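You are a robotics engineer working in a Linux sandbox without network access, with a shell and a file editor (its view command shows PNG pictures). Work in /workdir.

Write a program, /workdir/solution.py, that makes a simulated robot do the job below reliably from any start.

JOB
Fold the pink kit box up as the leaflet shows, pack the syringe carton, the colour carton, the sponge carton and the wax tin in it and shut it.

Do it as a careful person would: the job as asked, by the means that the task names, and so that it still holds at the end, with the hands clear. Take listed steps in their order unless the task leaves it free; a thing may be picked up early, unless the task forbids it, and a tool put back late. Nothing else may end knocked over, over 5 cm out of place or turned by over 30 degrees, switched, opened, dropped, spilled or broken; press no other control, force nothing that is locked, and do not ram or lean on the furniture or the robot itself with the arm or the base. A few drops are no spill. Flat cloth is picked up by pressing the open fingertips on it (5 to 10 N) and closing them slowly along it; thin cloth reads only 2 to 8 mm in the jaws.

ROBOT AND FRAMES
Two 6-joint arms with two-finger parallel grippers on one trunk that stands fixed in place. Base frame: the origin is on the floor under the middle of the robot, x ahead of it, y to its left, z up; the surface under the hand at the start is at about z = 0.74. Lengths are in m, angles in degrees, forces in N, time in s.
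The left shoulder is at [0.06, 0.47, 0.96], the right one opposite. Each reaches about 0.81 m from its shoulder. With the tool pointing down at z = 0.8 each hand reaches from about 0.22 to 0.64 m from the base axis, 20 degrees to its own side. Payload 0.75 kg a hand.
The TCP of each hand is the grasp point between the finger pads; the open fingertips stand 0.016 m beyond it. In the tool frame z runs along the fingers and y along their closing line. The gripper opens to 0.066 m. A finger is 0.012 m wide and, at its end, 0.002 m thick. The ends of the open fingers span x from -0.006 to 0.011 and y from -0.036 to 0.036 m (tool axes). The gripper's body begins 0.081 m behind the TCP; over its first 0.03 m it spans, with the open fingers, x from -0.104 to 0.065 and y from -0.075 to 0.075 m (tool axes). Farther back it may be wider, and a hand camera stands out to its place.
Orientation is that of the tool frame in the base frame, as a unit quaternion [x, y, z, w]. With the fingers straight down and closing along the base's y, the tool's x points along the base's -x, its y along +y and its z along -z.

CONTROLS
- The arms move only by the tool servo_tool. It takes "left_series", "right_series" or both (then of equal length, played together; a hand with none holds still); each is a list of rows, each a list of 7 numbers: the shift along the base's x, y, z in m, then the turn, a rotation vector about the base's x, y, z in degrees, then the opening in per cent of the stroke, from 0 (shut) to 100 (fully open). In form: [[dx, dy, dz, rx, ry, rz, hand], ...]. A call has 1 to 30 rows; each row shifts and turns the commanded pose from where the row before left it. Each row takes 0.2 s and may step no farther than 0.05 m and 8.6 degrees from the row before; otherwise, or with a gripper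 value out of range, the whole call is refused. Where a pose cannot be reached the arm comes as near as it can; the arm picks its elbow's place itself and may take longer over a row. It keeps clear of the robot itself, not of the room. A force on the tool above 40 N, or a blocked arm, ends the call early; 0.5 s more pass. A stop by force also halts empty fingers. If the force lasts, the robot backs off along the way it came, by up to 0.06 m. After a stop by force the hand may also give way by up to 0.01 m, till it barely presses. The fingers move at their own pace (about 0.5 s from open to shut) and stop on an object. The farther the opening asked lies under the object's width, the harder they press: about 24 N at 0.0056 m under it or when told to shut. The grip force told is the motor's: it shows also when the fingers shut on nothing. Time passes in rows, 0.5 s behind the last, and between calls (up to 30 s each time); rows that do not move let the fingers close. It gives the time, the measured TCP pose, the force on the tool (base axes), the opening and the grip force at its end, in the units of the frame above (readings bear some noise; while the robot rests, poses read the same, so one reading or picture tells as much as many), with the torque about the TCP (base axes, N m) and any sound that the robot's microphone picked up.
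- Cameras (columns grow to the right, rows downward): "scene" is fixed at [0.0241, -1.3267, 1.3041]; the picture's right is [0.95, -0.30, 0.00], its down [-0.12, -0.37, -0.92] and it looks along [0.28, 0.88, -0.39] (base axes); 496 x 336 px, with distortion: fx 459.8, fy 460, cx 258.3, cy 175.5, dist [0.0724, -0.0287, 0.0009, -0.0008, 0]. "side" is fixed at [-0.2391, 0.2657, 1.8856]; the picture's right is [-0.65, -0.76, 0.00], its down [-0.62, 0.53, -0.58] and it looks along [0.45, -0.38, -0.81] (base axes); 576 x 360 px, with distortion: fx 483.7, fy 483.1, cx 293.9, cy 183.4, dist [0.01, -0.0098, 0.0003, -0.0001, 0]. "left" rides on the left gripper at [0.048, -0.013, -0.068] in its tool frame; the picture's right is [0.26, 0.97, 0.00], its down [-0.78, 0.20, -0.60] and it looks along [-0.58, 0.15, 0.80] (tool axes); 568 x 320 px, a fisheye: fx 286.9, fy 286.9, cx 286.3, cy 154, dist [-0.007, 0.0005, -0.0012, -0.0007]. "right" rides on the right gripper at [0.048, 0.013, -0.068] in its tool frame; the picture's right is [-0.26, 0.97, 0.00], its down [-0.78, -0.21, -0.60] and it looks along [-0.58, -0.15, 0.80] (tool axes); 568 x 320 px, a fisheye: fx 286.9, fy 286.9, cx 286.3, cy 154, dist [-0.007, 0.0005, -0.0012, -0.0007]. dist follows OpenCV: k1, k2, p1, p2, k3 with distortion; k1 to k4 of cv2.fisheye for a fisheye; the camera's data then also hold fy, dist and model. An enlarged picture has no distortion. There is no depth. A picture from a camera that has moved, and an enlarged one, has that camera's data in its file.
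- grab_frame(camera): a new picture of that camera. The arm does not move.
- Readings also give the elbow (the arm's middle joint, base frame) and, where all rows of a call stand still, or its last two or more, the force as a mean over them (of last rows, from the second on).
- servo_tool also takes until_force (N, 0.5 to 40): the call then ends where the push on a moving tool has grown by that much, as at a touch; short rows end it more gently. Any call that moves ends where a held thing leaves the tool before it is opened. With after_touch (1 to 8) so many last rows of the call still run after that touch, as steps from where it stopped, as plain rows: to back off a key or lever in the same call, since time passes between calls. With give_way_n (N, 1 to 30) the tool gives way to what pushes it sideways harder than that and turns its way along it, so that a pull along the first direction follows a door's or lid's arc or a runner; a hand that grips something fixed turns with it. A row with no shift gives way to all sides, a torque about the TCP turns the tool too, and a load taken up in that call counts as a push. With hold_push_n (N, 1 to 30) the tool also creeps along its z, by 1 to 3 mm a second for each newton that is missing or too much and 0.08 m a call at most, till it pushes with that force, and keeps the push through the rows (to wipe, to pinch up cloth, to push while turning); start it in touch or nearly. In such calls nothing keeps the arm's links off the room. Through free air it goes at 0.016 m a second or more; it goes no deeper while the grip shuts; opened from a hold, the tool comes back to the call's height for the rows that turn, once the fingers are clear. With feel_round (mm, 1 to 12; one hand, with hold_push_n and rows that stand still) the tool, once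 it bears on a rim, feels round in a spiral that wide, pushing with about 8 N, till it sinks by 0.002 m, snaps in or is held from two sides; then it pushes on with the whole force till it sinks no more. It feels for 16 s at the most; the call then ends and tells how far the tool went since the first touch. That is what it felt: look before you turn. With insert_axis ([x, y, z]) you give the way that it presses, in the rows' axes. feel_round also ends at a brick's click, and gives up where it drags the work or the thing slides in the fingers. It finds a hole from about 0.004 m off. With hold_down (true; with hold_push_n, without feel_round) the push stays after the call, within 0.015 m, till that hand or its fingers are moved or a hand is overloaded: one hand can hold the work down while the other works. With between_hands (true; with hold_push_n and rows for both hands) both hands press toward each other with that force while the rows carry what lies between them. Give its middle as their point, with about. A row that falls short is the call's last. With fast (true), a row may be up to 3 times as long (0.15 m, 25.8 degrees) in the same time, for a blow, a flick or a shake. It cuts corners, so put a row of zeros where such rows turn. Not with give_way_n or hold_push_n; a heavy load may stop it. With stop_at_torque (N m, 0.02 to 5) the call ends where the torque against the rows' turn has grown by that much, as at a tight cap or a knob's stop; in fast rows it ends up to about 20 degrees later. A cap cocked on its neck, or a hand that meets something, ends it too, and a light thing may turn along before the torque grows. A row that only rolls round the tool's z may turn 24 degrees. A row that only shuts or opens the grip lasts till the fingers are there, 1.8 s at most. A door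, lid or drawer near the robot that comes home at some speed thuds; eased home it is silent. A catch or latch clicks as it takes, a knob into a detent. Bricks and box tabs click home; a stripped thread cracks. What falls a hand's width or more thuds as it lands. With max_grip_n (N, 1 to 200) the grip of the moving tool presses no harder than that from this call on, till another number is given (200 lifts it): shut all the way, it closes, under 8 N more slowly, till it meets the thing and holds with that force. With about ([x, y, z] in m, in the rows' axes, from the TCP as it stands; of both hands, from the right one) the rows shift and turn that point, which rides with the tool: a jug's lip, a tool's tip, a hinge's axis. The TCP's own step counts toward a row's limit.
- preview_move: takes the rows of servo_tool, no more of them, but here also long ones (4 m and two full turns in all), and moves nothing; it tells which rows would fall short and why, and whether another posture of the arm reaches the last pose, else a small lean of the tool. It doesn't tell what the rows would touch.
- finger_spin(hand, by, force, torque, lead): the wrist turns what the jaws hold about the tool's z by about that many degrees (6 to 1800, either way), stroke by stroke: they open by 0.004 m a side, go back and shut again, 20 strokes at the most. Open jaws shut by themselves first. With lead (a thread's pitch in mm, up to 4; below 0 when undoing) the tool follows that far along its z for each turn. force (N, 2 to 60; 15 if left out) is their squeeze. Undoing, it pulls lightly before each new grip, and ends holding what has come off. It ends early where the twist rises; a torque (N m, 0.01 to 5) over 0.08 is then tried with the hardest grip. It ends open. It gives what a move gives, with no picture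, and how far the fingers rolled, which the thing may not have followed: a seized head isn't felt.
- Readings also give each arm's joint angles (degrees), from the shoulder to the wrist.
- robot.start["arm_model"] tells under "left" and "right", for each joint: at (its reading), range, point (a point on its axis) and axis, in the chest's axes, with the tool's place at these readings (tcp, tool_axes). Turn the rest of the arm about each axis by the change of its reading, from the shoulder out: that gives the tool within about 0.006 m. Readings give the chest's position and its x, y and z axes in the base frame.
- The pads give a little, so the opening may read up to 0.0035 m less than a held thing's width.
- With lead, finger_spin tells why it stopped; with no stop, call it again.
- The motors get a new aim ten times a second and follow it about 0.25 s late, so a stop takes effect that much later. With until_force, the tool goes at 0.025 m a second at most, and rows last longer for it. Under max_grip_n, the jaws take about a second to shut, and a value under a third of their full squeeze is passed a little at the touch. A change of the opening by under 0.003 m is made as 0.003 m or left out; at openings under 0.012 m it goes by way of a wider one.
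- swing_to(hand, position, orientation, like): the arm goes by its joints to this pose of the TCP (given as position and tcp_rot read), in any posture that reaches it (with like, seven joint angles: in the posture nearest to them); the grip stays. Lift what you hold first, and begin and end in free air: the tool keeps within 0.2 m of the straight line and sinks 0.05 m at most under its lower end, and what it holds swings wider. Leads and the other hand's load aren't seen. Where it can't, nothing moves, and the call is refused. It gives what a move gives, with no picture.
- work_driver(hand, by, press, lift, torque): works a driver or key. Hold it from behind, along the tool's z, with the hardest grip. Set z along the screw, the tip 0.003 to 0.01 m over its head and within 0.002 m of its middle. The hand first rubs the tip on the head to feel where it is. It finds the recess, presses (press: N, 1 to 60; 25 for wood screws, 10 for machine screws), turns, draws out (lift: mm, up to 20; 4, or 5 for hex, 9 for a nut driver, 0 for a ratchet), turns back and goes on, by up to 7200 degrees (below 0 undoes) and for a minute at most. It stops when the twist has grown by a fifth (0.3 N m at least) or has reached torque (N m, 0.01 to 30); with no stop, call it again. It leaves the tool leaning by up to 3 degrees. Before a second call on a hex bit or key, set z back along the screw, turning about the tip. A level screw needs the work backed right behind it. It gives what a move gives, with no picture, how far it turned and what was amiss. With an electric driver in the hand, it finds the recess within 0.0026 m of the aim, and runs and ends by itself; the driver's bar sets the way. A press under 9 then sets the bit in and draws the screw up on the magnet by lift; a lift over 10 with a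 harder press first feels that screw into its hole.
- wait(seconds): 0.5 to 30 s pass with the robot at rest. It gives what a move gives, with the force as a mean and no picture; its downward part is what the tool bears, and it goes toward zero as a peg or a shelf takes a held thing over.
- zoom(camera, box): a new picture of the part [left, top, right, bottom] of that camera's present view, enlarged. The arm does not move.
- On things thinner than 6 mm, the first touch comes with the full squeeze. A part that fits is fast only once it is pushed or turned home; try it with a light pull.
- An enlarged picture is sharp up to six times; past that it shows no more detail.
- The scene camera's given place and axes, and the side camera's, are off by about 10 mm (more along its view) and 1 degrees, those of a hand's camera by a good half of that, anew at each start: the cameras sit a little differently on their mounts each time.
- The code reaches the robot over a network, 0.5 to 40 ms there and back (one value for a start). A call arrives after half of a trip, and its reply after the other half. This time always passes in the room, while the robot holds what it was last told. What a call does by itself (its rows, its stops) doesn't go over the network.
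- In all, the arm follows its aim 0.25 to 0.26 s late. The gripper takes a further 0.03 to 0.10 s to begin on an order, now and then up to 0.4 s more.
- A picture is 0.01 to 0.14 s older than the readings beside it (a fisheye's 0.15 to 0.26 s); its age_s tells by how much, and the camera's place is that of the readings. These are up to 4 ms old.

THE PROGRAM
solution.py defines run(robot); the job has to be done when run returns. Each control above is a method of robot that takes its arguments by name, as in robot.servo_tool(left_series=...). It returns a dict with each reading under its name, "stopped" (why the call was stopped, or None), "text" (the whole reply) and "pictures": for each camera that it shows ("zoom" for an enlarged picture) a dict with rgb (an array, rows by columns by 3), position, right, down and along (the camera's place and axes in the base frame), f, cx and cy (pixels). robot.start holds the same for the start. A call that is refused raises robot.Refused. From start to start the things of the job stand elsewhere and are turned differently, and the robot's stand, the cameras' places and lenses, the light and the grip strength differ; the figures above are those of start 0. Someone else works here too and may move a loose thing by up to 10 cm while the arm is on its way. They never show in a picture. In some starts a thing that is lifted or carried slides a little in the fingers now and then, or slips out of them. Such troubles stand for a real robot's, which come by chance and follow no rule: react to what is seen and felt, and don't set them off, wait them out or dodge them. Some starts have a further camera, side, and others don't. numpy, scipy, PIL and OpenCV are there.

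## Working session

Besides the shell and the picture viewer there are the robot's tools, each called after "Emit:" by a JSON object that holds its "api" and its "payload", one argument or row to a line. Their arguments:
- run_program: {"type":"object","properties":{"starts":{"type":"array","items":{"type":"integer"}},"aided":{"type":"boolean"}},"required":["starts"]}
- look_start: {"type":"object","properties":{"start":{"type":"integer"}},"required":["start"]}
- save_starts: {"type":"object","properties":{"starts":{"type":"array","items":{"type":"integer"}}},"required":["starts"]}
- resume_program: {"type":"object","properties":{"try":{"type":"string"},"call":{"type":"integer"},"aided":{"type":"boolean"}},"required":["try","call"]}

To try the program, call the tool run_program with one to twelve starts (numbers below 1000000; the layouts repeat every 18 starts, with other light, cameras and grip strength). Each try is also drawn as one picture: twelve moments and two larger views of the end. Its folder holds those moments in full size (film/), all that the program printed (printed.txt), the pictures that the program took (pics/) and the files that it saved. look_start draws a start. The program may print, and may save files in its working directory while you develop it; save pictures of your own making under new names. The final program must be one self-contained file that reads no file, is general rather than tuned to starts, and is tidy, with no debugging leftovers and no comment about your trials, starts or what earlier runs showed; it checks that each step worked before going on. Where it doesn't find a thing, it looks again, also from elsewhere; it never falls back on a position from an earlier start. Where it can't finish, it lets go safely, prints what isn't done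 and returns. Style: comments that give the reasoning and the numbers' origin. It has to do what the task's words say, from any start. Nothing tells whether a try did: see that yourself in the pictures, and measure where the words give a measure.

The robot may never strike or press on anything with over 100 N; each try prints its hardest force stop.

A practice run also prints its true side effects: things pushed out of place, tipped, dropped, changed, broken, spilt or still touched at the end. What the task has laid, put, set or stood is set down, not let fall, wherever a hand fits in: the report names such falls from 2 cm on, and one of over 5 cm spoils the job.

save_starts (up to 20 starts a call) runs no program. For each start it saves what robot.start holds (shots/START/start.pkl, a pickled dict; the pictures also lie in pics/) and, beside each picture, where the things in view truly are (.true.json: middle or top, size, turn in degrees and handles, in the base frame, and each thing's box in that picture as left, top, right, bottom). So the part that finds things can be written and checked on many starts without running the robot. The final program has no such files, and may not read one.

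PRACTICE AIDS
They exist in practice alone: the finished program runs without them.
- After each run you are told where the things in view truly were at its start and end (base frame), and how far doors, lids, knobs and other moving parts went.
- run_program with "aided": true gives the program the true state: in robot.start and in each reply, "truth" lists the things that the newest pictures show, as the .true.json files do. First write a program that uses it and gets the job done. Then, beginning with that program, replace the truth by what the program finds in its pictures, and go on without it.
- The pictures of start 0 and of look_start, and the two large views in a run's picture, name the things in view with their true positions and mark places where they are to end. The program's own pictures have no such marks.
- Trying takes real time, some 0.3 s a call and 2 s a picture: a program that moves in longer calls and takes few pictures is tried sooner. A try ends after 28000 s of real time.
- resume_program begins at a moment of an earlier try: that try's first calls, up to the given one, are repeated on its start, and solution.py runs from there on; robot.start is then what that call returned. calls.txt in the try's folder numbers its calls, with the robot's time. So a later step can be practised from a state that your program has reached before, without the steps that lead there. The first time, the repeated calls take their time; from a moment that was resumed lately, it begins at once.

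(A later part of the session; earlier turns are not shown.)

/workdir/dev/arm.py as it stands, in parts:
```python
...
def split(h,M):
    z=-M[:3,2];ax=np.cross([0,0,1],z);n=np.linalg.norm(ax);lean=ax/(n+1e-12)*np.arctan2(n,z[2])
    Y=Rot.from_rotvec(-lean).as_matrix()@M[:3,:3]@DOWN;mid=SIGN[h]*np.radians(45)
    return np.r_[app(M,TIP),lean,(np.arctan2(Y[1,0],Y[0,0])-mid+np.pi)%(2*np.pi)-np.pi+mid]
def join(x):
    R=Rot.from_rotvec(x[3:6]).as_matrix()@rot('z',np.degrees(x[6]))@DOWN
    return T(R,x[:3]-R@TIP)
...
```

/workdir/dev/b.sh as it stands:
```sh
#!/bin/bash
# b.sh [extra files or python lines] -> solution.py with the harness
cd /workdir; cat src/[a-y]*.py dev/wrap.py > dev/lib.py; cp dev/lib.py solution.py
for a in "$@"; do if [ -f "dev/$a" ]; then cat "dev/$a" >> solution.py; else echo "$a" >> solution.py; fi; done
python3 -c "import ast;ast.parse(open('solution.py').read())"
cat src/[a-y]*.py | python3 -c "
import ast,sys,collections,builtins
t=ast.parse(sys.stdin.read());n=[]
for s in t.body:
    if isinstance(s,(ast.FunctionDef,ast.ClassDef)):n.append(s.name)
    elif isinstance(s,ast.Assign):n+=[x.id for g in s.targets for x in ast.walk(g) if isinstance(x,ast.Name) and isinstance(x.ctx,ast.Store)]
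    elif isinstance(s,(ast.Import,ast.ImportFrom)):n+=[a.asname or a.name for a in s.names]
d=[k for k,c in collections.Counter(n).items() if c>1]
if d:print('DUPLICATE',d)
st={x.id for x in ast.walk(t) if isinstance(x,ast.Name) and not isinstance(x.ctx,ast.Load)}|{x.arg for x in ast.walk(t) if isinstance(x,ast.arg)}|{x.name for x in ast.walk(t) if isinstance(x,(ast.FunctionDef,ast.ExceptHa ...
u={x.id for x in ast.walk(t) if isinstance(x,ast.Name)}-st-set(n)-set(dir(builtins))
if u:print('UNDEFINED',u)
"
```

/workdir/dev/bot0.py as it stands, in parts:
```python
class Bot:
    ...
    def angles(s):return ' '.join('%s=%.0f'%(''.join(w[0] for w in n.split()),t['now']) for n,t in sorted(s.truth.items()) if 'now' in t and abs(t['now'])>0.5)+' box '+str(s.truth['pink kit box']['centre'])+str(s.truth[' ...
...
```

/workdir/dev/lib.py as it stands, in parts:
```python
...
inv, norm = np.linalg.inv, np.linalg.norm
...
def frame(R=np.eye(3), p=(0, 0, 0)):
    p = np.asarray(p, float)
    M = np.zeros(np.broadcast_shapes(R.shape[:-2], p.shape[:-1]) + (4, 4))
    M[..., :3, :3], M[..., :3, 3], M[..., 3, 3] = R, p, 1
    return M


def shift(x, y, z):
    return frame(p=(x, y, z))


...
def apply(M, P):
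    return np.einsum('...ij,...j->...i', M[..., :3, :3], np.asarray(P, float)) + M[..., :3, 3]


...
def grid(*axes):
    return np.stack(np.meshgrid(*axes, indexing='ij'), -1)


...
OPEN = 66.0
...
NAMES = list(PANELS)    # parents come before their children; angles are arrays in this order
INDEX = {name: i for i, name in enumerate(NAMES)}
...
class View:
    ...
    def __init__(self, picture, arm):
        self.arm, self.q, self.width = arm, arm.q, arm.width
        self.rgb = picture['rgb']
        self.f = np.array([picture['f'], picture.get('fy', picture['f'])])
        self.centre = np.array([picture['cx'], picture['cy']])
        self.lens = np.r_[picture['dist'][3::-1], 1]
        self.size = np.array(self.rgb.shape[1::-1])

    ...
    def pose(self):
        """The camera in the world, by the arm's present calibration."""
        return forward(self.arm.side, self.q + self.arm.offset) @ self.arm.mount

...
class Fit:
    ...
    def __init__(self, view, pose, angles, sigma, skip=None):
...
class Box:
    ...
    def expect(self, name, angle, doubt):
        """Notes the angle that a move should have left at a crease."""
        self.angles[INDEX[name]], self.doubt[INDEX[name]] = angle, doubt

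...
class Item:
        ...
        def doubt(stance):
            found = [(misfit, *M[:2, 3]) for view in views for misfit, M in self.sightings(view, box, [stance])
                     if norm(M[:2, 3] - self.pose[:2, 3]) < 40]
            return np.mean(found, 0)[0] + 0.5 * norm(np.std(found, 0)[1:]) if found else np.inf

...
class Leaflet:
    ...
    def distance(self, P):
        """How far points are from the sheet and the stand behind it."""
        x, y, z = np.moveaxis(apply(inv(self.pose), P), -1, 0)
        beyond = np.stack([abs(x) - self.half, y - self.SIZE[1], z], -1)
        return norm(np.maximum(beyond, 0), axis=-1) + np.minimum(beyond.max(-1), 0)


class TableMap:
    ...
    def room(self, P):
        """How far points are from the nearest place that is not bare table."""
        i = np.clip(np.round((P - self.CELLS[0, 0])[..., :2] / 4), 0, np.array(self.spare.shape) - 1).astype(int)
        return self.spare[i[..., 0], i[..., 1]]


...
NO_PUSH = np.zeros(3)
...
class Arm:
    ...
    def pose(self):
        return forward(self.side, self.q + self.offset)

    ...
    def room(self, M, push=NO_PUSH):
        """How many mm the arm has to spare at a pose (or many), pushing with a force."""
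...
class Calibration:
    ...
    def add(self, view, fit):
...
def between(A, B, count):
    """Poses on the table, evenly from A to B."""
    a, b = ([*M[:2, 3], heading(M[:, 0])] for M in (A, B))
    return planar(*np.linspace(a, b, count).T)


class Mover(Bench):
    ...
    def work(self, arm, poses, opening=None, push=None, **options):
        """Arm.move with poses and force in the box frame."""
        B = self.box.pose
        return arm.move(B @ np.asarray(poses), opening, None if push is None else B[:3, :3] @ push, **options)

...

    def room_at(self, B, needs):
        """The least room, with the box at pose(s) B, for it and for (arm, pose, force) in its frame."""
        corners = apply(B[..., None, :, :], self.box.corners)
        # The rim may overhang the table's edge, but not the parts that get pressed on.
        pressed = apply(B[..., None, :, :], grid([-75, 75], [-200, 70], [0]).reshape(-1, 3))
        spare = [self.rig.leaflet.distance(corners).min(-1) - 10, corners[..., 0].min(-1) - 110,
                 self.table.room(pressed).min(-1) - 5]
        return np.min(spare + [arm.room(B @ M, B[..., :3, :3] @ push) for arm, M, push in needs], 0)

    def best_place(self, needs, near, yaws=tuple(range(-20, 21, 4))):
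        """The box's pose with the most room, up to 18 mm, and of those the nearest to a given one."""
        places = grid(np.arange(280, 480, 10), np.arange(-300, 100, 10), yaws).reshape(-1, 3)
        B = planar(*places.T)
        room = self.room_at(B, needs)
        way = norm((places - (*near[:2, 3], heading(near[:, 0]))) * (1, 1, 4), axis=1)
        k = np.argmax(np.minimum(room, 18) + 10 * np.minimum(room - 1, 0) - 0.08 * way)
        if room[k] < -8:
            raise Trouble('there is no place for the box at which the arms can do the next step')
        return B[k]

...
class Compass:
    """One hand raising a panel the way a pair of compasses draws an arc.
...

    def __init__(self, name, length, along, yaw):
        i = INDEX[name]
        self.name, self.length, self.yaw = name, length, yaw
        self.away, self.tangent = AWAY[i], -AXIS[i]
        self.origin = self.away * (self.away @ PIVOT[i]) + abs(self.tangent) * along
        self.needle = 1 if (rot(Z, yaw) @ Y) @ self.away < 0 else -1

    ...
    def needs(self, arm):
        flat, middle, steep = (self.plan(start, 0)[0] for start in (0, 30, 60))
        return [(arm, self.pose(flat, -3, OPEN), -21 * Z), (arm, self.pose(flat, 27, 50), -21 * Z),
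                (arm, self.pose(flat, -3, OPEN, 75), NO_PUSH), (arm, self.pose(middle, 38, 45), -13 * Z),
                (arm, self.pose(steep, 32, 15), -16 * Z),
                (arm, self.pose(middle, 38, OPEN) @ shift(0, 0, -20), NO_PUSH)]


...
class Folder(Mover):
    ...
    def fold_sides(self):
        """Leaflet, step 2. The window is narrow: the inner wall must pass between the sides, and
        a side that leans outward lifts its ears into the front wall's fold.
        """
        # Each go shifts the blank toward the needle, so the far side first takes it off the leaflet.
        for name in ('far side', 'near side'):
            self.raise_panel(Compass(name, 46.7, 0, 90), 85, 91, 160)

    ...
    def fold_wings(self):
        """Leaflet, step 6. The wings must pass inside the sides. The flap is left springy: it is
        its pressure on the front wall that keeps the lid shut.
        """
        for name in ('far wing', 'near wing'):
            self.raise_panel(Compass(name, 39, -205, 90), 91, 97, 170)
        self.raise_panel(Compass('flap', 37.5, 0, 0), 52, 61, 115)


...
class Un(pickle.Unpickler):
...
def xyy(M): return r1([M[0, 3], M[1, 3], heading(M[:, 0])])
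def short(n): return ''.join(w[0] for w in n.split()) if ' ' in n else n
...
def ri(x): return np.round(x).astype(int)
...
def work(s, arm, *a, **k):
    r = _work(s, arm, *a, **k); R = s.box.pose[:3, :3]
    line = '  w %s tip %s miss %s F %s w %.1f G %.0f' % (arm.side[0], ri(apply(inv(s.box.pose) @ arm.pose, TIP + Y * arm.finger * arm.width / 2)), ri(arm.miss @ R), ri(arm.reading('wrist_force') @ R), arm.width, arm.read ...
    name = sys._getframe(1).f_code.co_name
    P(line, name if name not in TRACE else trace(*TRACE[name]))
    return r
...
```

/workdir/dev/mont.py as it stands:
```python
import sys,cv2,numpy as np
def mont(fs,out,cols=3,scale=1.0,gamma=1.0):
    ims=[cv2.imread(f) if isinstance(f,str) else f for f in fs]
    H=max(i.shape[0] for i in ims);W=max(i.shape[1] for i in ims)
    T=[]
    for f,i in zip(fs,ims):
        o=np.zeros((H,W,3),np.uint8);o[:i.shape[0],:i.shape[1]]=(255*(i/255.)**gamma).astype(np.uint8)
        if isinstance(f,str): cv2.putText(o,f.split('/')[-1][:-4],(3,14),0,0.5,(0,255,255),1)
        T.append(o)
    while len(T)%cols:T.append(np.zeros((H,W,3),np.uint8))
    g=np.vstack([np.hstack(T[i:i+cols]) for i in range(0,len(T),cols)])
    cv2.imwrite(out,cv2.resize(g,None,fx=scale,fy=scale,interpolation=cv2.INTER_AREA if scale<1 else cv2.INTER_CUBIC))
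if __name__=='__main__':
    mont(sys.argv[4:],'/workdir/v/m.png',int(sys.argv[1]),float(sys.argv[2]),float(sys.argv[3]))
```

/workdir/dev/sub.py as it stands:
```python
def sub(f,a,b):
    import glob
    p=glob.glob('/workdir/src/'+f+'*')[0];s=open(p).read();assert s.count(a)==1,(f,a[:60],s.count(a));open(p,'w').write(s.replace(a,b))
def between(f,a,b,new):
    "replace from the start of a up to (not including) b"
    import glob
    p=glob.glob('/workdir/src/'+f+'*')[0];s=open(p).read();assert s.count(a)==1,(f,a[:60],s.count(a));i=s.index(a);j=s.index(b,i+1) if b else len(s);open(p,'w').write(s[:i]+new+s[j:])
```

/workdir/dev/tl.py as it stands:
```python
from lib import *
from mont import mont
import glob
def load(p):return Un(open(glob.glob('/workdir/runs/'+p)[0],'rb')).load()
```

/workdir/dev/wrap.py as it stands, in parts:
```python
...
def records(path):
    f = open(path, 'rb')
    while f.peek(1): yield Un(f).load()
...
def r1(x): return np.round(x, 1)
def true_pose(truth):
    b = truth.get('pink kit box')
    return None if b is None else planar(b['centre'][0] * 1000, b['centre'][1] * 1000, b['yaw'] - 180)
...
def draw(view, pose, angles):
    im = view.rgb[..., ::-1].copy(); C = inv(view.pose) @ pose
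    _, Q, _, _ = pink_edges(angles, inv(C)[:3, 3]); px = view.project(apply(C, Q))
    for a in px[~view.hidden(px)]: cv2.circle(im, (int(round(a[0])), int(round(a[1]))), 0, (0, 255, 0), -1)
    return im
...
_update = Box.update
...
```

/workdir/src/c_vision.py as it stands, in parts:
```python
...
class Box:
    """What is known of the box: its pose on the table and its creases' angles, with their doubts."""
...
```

View /workdir/v/m.png

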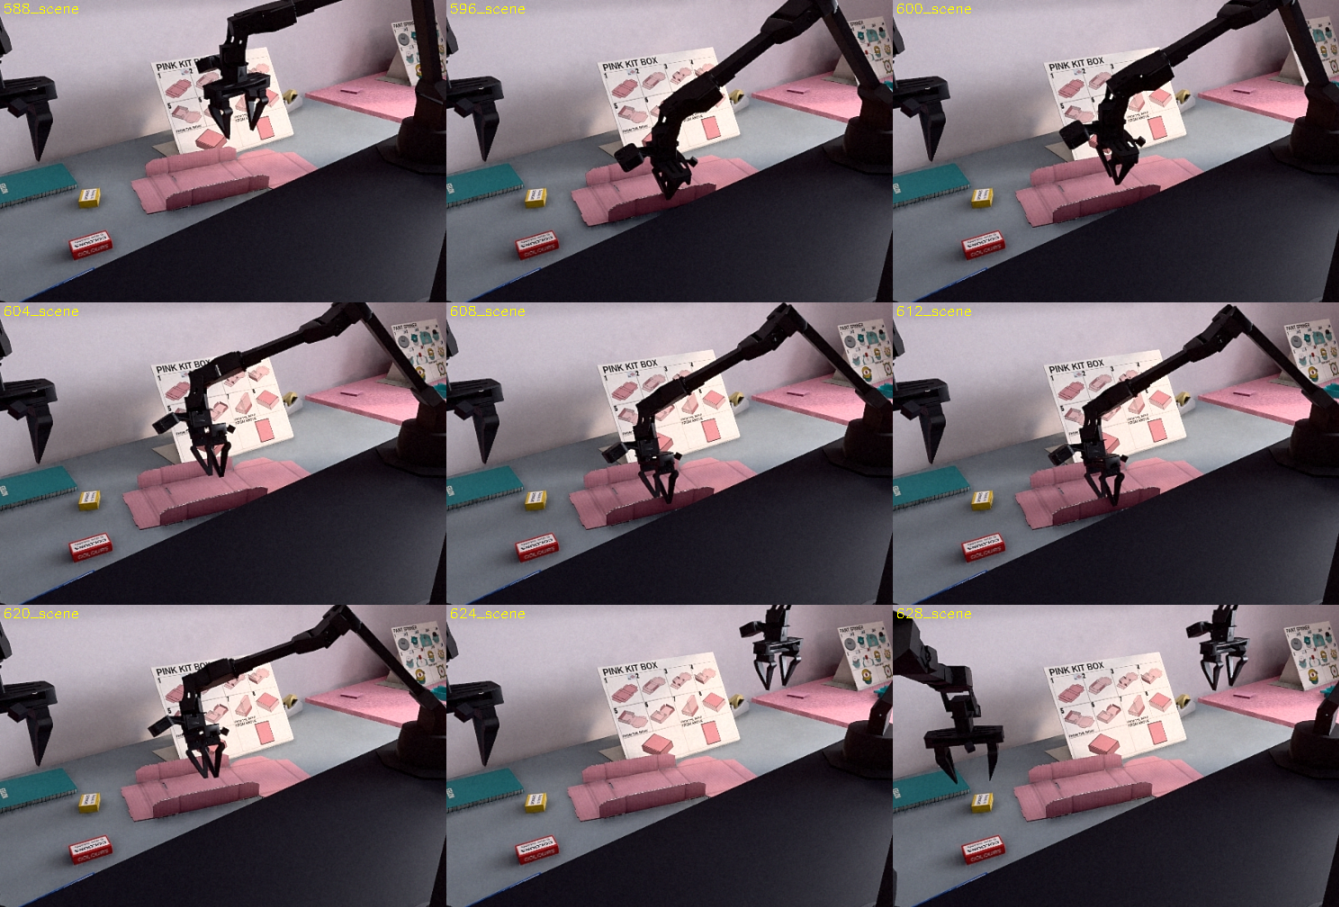

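```bash
cd /workdir/dev; cat > /tmp/e.py <<'EOF'
from sub import *
between('g_', "    def room_at(self, B, needs):", "    def best_place", '''    def room_at(self, B, needs):
        """The least room, with the box at pose(s) B, for it and for (arm, pose, force) in its frame.

        A need without an arm is a pose to which the box itself may slide during the work.
        """
        def corners(pose):
            return apply(pose[..., None, :, :], self.box.corners)

        # The rim may overhang the table's edge, but not the parts that get pressed on.
        pressed = apply(B[..., None, :, :], grid([-75, 75], [-200, 70], [0]).reshape(-1, 3))
        spare = [corners(B)[..., 0].min(-1) - 110, self.table.room(pressed).min(-1) - 5]
        for arm, M, push in needs + [(None, np.eye(4), NO_PUSH)]:
            spare.append(arm.room(B @ M, B[..., :3, :3] @ push) if arm
                         else self.rig.leaflet.distance(corners(B @ M)).min(-1) - 10)
        return np.min(spare, 0)

''')
sub('h_', """                (arm, self.pose(middle, 38, OPEN) @ shift(0, 0, -20), NO_PUSH)]
""", """                (arm, self.pose(middle, 38, OPEN) @ shift(0, 0, -20), NO_PUSH),
                (None, frame(p=-self.slide * self.away), NO_PUSH)]
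""")
sub('h_', """    def __init__(self, name, length, along, yaw):
        i = INDEX[name]
        self.name, self.length, self.yaw = name, length, yaw
""", """    def __init__(self, name, length, along, yaw, slide=0):
        i = INDEX[name]
        self.name, self.length, self.yaw = name, length, yaw
        self.slide = slide  # how far a go may shift the whole blank toward the needle
""")
sub('h_', "Compass(name, 46.7, 0, 90), 85", "Compass(name, 46.7, 0, 90, 30), 85")
sub('h_', "Compass(name, 39, -205, 90), 91", "Compass(name, 39, -205, 90, 15), 91")
EOF
PYTHONPATH=.:$PYTHONPATH python3 /tmp/e.py; ./b.sh; cat > /tmp/a.py <<'EOF'
from tl import *
import lib
seen=set()
for p in sorted(glob.glob('/workdir/runs/0[89][1789]_start*/s7.pkl'),reverse=True):
    lay=int(p.split('start')[1].split('/')[0])%18
    if lay in seen: continue
    seen.add(lay); job=Un(open(p,'rb')).load()[0]; out=[]; full=job.box.angles.copy()
    for name,L,al,sl,keep in (('far side',46.7,0,30,()),('near side',46.7,0,30,('far side',)),('far wing',39,-205,15,'x'),('near wing',39,-205,15,'y')):
        a=np.zeros(len(NAMES))
        if keep in('x','y'): a=full.copy(); a[[INDEX['flap'],INDEX['near wing']]]=0; a[INDEX['far wing']]*=keep=='y'
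        for k in keep if keep not in('x','y') else (): a[INDEX[k]]=90
        job.box.angles=a; r=[]
        for s in (0,sl):
            needs=Compass(name,L,al,90,s).needs(job.right); B=job.best_place(needs,job.site); r.append('%.0f'%job.room_at(B,needs))
        out.append('%s %s %s'%(short(name),'>'.join(r),ri(xyy(B)).tolist()))
    print(lay,*out)
EOF
PYTHONPATH=.:$PYTHONPATH python3 /tmp/a.py
```

```text
13 fs 19>19 [340, -70, 0] ns 19>21 [400, -70, -8] fw 21>21 [390, -30, 4] nw 35>35 [390, -30, 4]
12 fs 24>24 [330, -70, 0] ns 20>13 [390, -80, -20] fw 18>18 [360, -70, -4] nw 17>10 [380, -70, 0]
11 fs 18>18 [340, -70, 0] ns 18>18 [400, -70, 0] fw 26>26 [390, -20, 0] nw 28>28 [390, -20, 0]
9 fs 18>18 [340, -50, -8] ns 18>12 [380, -20, -20] fw 21>21 [380, -10, -8] nw 20>16 [410, 0, -8]
8 fs 18>18 [340, -60, -4] ns 19>19 [400, -70, 0] fw 24>24 [390, -20, 0] nw 27>27 [390, -20, 0]
6 fs 18>18 [350, -70, -4] ns 19>19 [400, -70, 0] fw 31>31 [380, -30, 0] nw 26>26 [390, -30, 0]
5 fs 18>18 [340, -60, -4] ns 20>20 [390, -60, 0] fw 29>29 [380, -20, 0] nw 19>19 [380, -20, 0]
4 fs 18>18 [340, -70, 0] ns 19>19 [400, -70, 0] fw 18>18 [390, -30, 4] nw 42>42 [390, -30, 4]
3 fs 18>18 [340, -70, 0] ns 19>20 [400, -70, -4] fw 30>30 [380, -30, 0] nw 25>25 [390, -30, 0]
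2 fs 19>19 [340, -70, 0] ns 19>21 [400, -70, -4] fw 19>19 [390, -20, 4] nw 39>39 [390, -30, 4]
1 fs 18>18 [340, -70, 0] ns 18>18 [400, -70, 0] fw 41>41 [380, -30, 0] nw 25>25 [390, -30, 0]
0 fs 18>18 [340, -70, 0] ns 19>19 [400, -70, 0] fw 24>24 [390, -30, 0] nw 28>28 [390, -30, 0]
10 fs 20>20 [430, -190, 0] ns 19>19 [430, -100, 0] fw 22>22 [430, 0, 4] nw 26>26 [440, 0, 8]
7 fs 18>18 [380, -120, 0] ns 18>18 [400, -70, 0] fw 18>18 [380, -30, 0] nw 26>26 [390, -30, 0]
17 fs 18>18 [340, -70, 0] ns 18>18 [390, -60, 0] fw 22>22 [380, -30, 0] nw 34>34 [380, -30, 4]
16 fs 18>18 [340, -70, 0] ns 18>18 [400, -70, 0] fw 27>27 [390, -20, 0] nw 28>28 [390, -20, 0]
15 fs 22>22 [340, -70, -4] ns 18>18 [390, -60, -4] fw 30>30 [380, -30, 0] nw 19>19 [380, -30, 0]
14 fs 18>18 [340, -60, -4] ns 19>19 [390, -50, -12] fw 31>31 [380, -30, 0] nw 26>26 [390, -30, 0]
```

```bash
cd /workdir/dev; sed -n '/^class Fit/,$p' ../src/c_vision.py; cat > /tmp/a.py <<'EOF'
from tl import *
ims=[]
for run in sorted(glob.glob('/workdir/runs/091*')):
    R=[r for r in records(run+'/data.pkl') if r[0]=='update' and r[3][1][INDEX['lid']]>78]
    r=R[0]; v=r[2]; b=Box(); job=Un(open(run+'/s9.pkl','rb')).load()[0]; b=job.box; b.pose,b.angles,b.doubt=[x.copy() for x in r[3]]
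    ok=lib_update=_up=None
    import lib; ok=lib._update(b,v); T=r[4]
    print(run[-2:],len(R),ok,r1(b.angles[[INDEX['back wall'],INDEX['lid']]]),r1(b.doubt[[INDEX['back wall'],INDEX['lid']]]),T['pink kit box lid']['now'],xyy(inv(r[3][0])@b.pose),xyy(inv(true_pose(T))@r[3][0]),ri(apply(inv(b.pose),v.pose[:3,3])))
    if run[-2:] in('63','66','54','58'): ims.append(draw(v,b.pose,b.angles)[:220,130:450])
mont(ims,'/workdir/v/m.png',2,2)
EOF
PYTHONPATH=.:$PYTHONPATH python3 /tmp/a.py
```

```text
class Fit:
    """The folded model fitted to the pink edges in one picture.

    `sigma` tells how far the box's pose (shifts, turns) and each crease may be from the guess.
    Panels that `skip` marks are left out.
    """

    def __init__(self, view, pose, angles, sigma, skip=None):
        x, to_camera = np.zeros(len(sigma)), inv(view.pose)
        for widest in (24, 16, 10, 6, 4, 3, 3):
            C = to_camera @ pose @ twist(x[:6])
            F = panel_frames(angles + x[6:])
            panel, P, along, across = pink_edges(angles + x[6:], inv(C)[:3, 3])
            pixels, normals, gain = view.edge_normals(C, P, along, across)
            use = ~view.hidden(pixels) & (True if skip is None else ~skip[panel])
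            panel, P, pixels, normals, gain = (a[use] for a in (panel, P, pixels, normals, gain))
            swing = np.cross(np.einsum('nij,nj->ni', F[:, :3, :3], AXIS), P[:, None] - apply(F, PIVOT))
            A = np.c_[gain, np.radians(np.cross(P, gain)),
                      np.radians((swing * gain[:, None]).sum(2)) * CARRIES[:, panel].T]
            reach = np.minimum(2.5 + 2.5 * norm(A * sigma, axis=1), widest)
            offsets, height = find_steps(view.pink, pixels, normals, reach)
            seen = (height > LEAST_STEP) & ~view.hidden(pixels + normals * offsets[:, None])
            # The model is good to about 0.5 mm, so near edges count for no more than far ones.
            noise = np.hypot(0.7, 0.5 * norm(gain, axis=1))
            step, self.information = robust_step(A, offsets, seen / noise ** 2, x, sigma, noise * reach / 5)
            x += step
        self.pose, self.angles = pose @ twist(x[:6]), angles + x[6:]
        self.sigma = np.sqrt(np.diag(inv(self.information + np.diag(sigma ** -2.0))))
        self.expected = np.bincount(panel, minlength=len(NAMES))
        self.found = np.bincount(panel, seen & (abs(offsets - A @ step) < 1.3 * noise), len(NAMES))
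        self.share = self.found.sum() / (self.expected.sum() + 20)


def scan_crease(view, pose, angles, i, choices, skip):
    """How well each of the angles in `choices` for crease i accounts for the edges in the picture."""
    C, angles, scores = inv(view.pose) @ pose, angles.copy(), []
    for angles[i] in choices:
        panel, P, along, across = pink_edges(angles, inv(C)[:3, 3])
        pixels, normals, gain = view.edge_normals(C, P, along, across)
        use = ~view.hidden(pixels) & ~skip[panel]
        _, height = find_steps(view.pink, pixels[use], normals[use], 1 + norm(gain[use], axis=1))
        scores.append((np.clip(height / LEAST_STEP - 0.5, 0, 1) - 0.4).sum())
    return np.array(scores)


def pinkness(colours):
    """1 for the card, -1 for the grey table, the wooden floor and white paper."""
    return np.clip(((colours[..., 0] - colours[..., 1]) / (colours.sum(-1) + 30) - 0.07) / 0.02, -1, 1)


def search_box(views, angles, guess, shifts, turns):
    """The pose near a guess at which the box's silhouette best covers the pink on the table."""
    cell, half = 4, 100
    reach = half + shifts // cell
    k = np.arange(-reach, reach + 1) * cell
    floor = apply(guess, grid(k, k, [0])[:, :, 0])
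    turns = np.arange(-turns, turns + 1, 3)
    score = np.zeros((len(turns),) + (2 * (reach - half) + 1,) * 2)
    for view in views:
        colours, hidden = view.colours_at(floor)
        evidence = np.float32(pinkness(colours) * ~hidden)
        eye = apply(inv(guess), view.pose[:3, 3])
        for layer, turn in zip(score, turns):
            shape = np.zeros((2 * half + 1,) * 2, np.float32)
            for M, corners in zip(frame(rot(Z, turn)) @ panel_frames(angles), CORNERS):
                P = apply(M, corners)
                P = eye + (P - eye) * (eye[2] / np.maximum(eye[2] - P[:, 2:], 20))
                cv2.fillPoly(shape, [np.round(P[:, 1::-1] / cell + half).astype(np.int32)], 1)
            # Only a band along the silhouette counts: a wide pink surface then scores nothing.
            band = np.ones((13, 13))
            layer += cv2.matchTemplate(evidence, 2 * shape - cv2.dilate(shape, band) - cv2.erode(shape, band),
                                       cv2.TM_CCORR)
    t, i, j = np.unravel_index(score.argmax(), score.shape)
    return guess @ planar(k[half + i], k[half + j], turns[t])


class Box:
    """What is known of the box: its pose on the table and its creases' angles, with their doubts."""

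    def __init__(self):
        self.pose = None
        self.angles = np.zeros(len(NAMES))
        self.doubt = np.full(len(NAMES), 0.3)
        self.locked = np.zeros(len(NAMES), bool)

    def __getitem__(self, name):
        return self.angles[INDEX[name]]

    def expect(self, name, angle, doubt):
        """Notes the angle that a move should have left at a crease."""
        self.angles[INDEX[name]], self.doubt[INDEX[name]] = angle, doubt

    def lock_front(self):
        """With the tabs in their slots, the front holds itself, its ears and the sides square."""
        self.locked = CARRIES[INDEX['front wall']] | [n.endswith(('side', 'front ear')) for n in NAMES]
        self.angles[self.locked] = 90

    def points(self, name, P):
        """Where points of the flat blank's panel are now, in the box frame."""
        return apply(panel_frames(self.angles)[INDEX[name]], P)

    @property
    def corners(self):
        """All corners of all panels as they stand, in the box frame."""
        return np.concatenate([apply(M, P) for M, P in zip(panel_frames(self.angles), CORNERS)])

    @property
    def top(self):
        return self.corners[:, 2].max() + CARD

    def clearance(self, P):
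        """How far points in the world are from the card that stands up; flat card is no obstacle."""
        rim, P = apply(panel_frames(self.angles)[RIM_PANEL], RIM_POINT), apply(inv(self.pose), P)
        raised = np.r_[rim[rim[:, 2] > 7, :2], [(1e4, 0)]]
        return np.maximum(cKDTree(raised).query(P[..., :2])[0] - CARD, P[..., 2] - self.top)

    def update(self, view):
        """Corrects the pose and the angles by a picture. Tells whether the box was made out."""
        angles, doubt = self.angles.copy(), np.where(self.locked, 0, np.hypot(self.doubt, 0.3))
        loose = doubt > 4
        buried = self.locked & ['ear' in name for name in NAMES]
        skip = CARRIES[loose].any(0) | buried
        # The box may have slid; the height and tilts only take up the camera's small errors.
        sigma = np.r_[8, 8, 0.7, 0.25, 0.25, 2.5, np.clip(doubt, 0.3 + 0.02 * abs(angles) * ~self.locked, 4)]
        fit = Fit(view, self.pose, angles, sigma, skip)
        if fit.share < 0.7:
            again = Fit(view, search_box([view], angles, self.pose, 120, 30), angles, sigma, skip)
            if again.share > fit.share + 0.1:
                fit = again
        searched, vague = self.locked.copy(), np.zeros(len(NAMES))
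        for _ in range(2):
            # A panel whose edges are not where they should be is looked for as well.
            lost = (CARRIES @ fit.expected > 9) & (CARRIES @ (fit.found - 0.25 * fit.expected) < 0) & ~searched
            doubt[lost], sigma[6:][lost] = 16, 4
            angles, unknown = fit.angles.copy(), (loose | lost) & ~searched
            if not unknown.any():
                break
            for i in np.flatnonzero(unknown):
                unknown[i], searched[i] = False, True
                turns = np.arange(-3 * doubt[i], 3 * doubt[i] + 1, 2)
                scores = scan_crease(view, fit.pose, angles, i, self.angles[i] + turns,
                                     CARRIES[unknown].any(0) | buried)
                scores -= (turns / doubt[i]) ** 2
                angles[i] = self.angles[i] + turns[scores.argmax()]
                # Seen square on, a panel looks the same over a wide range; a clear peak is 12 wide.
                if not (CARRIES[i] & unknown).any():
                    vague[i] = max(0, np.ptp(turns[scores > scores.max() - 10]) - 12) / 2
            fit = Fit(view, fit.pose, angles, np.r_[2, 2, sigma[2:5], 0.7, sigma[6:]], buried)
        if fit.share < 0.55:
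            return False
        self.pose = planar(*fit.pose[:2, 3], heading(fit.pose[:, 0]))
        # The points of an edge share their errors, so a fit is three times less sure than it seems.
        noise = vague + 3 * fit.sigma[6:] / np.sqrt(np.maximum(1 - (fit.sigma / sigma)[6:] ** 2, 1e-6))
        surplus = fit.found - 0.5 * fit.expected
        agrees = (CARRIES @ surplus > 0) | (surplus > 5)
        gain = agrees * doubt ** 2 / (doubt ** 2 + noise ** 2)
        self.angles += gain * (fit.angles - self.angles)
        missing = searched & ~agrees & (CARRIES @ fit.expected > 9)
        self.doubt = np.where(missing, np.minimum(1.4 * doubt, 30), doubt * np.sqrt(1 - gain))
        return True
54 1 True [87.8 90.8] [1.9 4.3] 92.8 [0.2 6.6 0.5] [-10.   -3.1   0.4] [-91 -12 276]
55 3 True [89.  89.9] [1.7 5.1] 92.1 [-1.   3.4  0.7] [ 6.1 -2.5  0.4] [-96 -27 293]
56 3 True [88.6 90.3] [1.8 5. ] 92.4 [-1.1  3.4  0.5] [ 1.6 -7.2 -0.8] [-103   -8  290]
57 1 True [87.9 90.7] [1.5 4.2] 92.2 [-1.2  3.6  0.7] [ 4.2 -5.5 -0.6] [-96 -23 289]
58 1 True [88.2 91.1] [1.8 2.1] 92.2 [ 1.   3.3 -0.2] [-5.3 -7.5  0.4] [-99  -4 287]
59 1 True [88.1 90.6] [1.8 4.3] 92.2 [-2.8  5.2  0.6] [-2.6 -6.5 -0.5] [-96 -19 298]
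60 1 True [87.9 90.8] [1.7 4.3] 92.6 [-2.1  6.4  0.9] [  6.  -10.5  -1.5] [-99 -30 305]
62 1 True [85.5 92.6] [1.5 3.7] 93.0 [-1.1 10.5  0.2] [ -1.7 -12.3   0. ] [-89 -33 292]
63 5 True [90.3 80.2] [1.8 1.2] 90.9 [-9.6  4.5  0.6] [ 1.6 -8.3 -1.2] [-93 -27 278]
65 1 True [89.3 89.5] [1.7 2.5] 92.3 [-0.6  3.3  0.6] [-5.2 -6.8 -0.5] [-101  -21  287]
66 4 True [90.9 80.7] [1.8 2.1] 90.8 [-9.8  4.7  0.6] [  3.7 -11.1  -1.2] [-88 -28 288]
67 1 True [88.  90.7] [1.9 4.3] 92.2 [-3.4  3.3  0.3] [ 4.5 -4.6 -0.3] [-94 -17 287]
```

View /workdir/v/m.png

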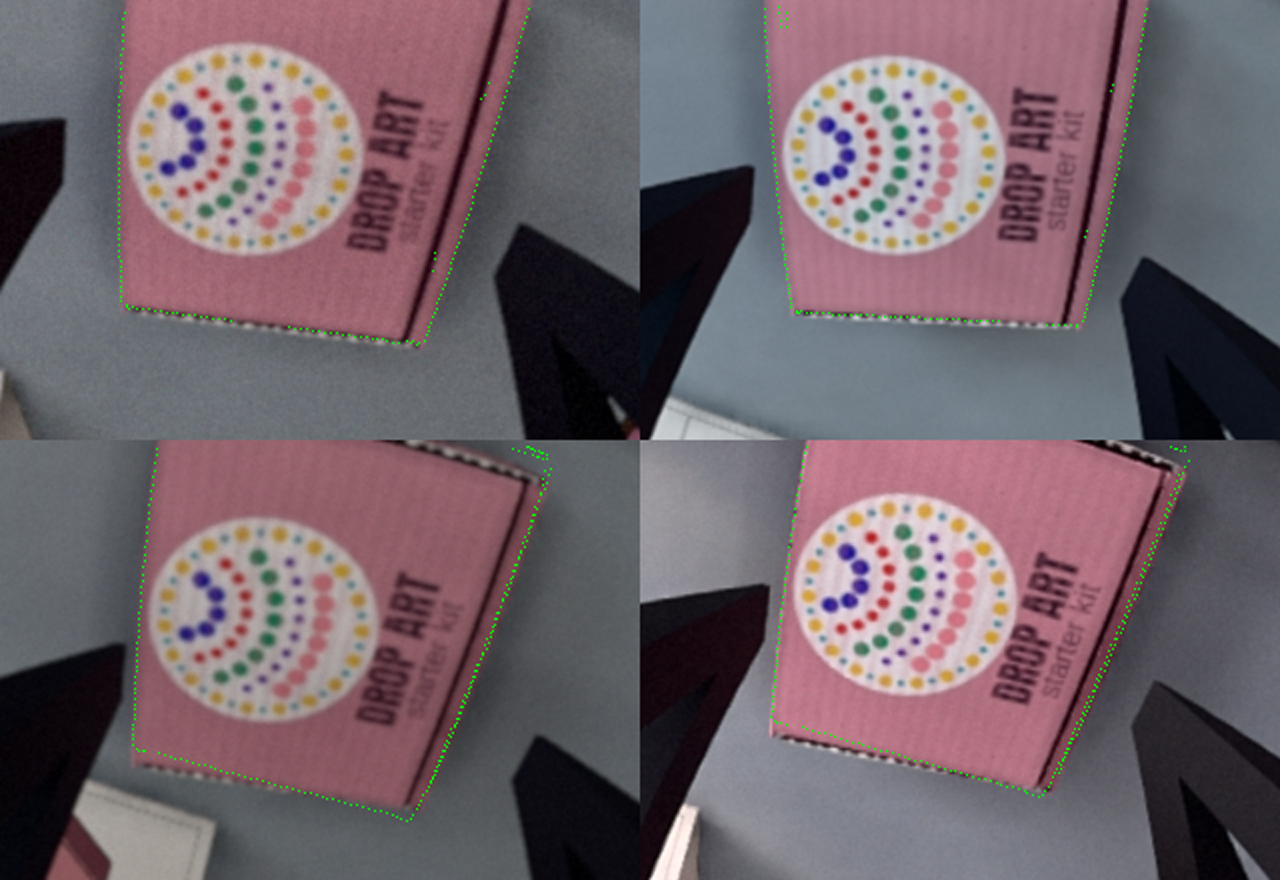

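```bash
cd /workdir/dev; cat > /tmp/a.py <<'EOF'
from tl import *
import lib
I=[INDEX['back wall'],INDEX['lid']]
for run in sorted(glob.glob('/workdir/runs/091*')):
    R=[r for r in records(run+'/data.pkl') if r[0]=='update' and r[3][1][INDEX['lid']]>78]
    r=R[0]; v=r[2]; job=Un(open(run+'/s9.pkl','rb')).load()[0]; b=job.box; out=[]
    for lid in (92,82,70):
        b.pose,b.angles,b.doubt=[x.copy() for x in r[3]]
        b.expect('back wall',87,1.5); b.expect('lid',lid,3.9)
        ok=lib._update(b,v); out.append('%s %.0f?%.1f fit %.0f %d/%.2f |'%(ok,b.angles[I].sum(),b.doubt[I[1]],Box.fit.angles[I].sum(),Box.fit.found.sum(),Box.fit.share))
    print(run[-2:],*out)
EOF
PYTHONPATH=.:$PYTHONPATH python3 /tmp/a.py
```

```text
54 True 179?2.0 fit 180 161/0.88 | True 176?2.0 fit 180 161/0.88 | True 173?2.0 fit 179 155/0.87 |
55 True 178?1.5 fit 179 142/0.85 | True 177?1.5 fit 179 142/0.85 | True 175?1.5 fit 179 142/0.85 |
56 True 179?1.9 fit 180 165/0.85 | True 177?1.9 fit 180 165/0.85 | True 174?1.9 fit 180 165/0.85 |
57 True 179?1.6 fit 179 157/0.84 | True 177?1.5 fit 179 159/0.84 | True 175?1.4 fit 179 159/0.84 |
58 True 179?2.0 fit 180 161/0.84 | True 176?2.0 fit 179 162/0.84 | True 173?1.9 fit 179 148/0.83 |
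59 True 179?2.0 fit 180 164/0.87 | True 176?2.0 fit 179 159/0.87 | True 173?1.9 fit 179 152/0.87 |
60 True 179?1.9 fit 180 141/0.83 | True 177?1.9 fit 179 141/0.83 | True 175?1.7 fit 179 131/0.82 |
62 True 180?1.7 fit 180 165/0.82 | True 178?1.8 fit 180 164/0.82 | True 174?1.9 fit 179 161/0.80 |
63 True 178?1.6 fit 178 164/0.84 | True 176?1.6 fit 178 166/0.84 | True 174?1.6 fit 178 163/0.84 |
65 True 179?1.8 fit 179 160/0.83 | True 177?1.8 fit 179 150/0.82 | True 175?1.6 fit 179 150/0.82 |
66 True 177?1.7 fit 178 159/0.83 | True 176?1.6 fit 178 161/0.83 | True 174?1.6 fit 178 159/0.82 |
67 True 179?2.0 fit 180 161/0.87 | True 176?2.0 fit 179 155/0.87 | True 173?2.0 fit 179 147/0.86 |
```

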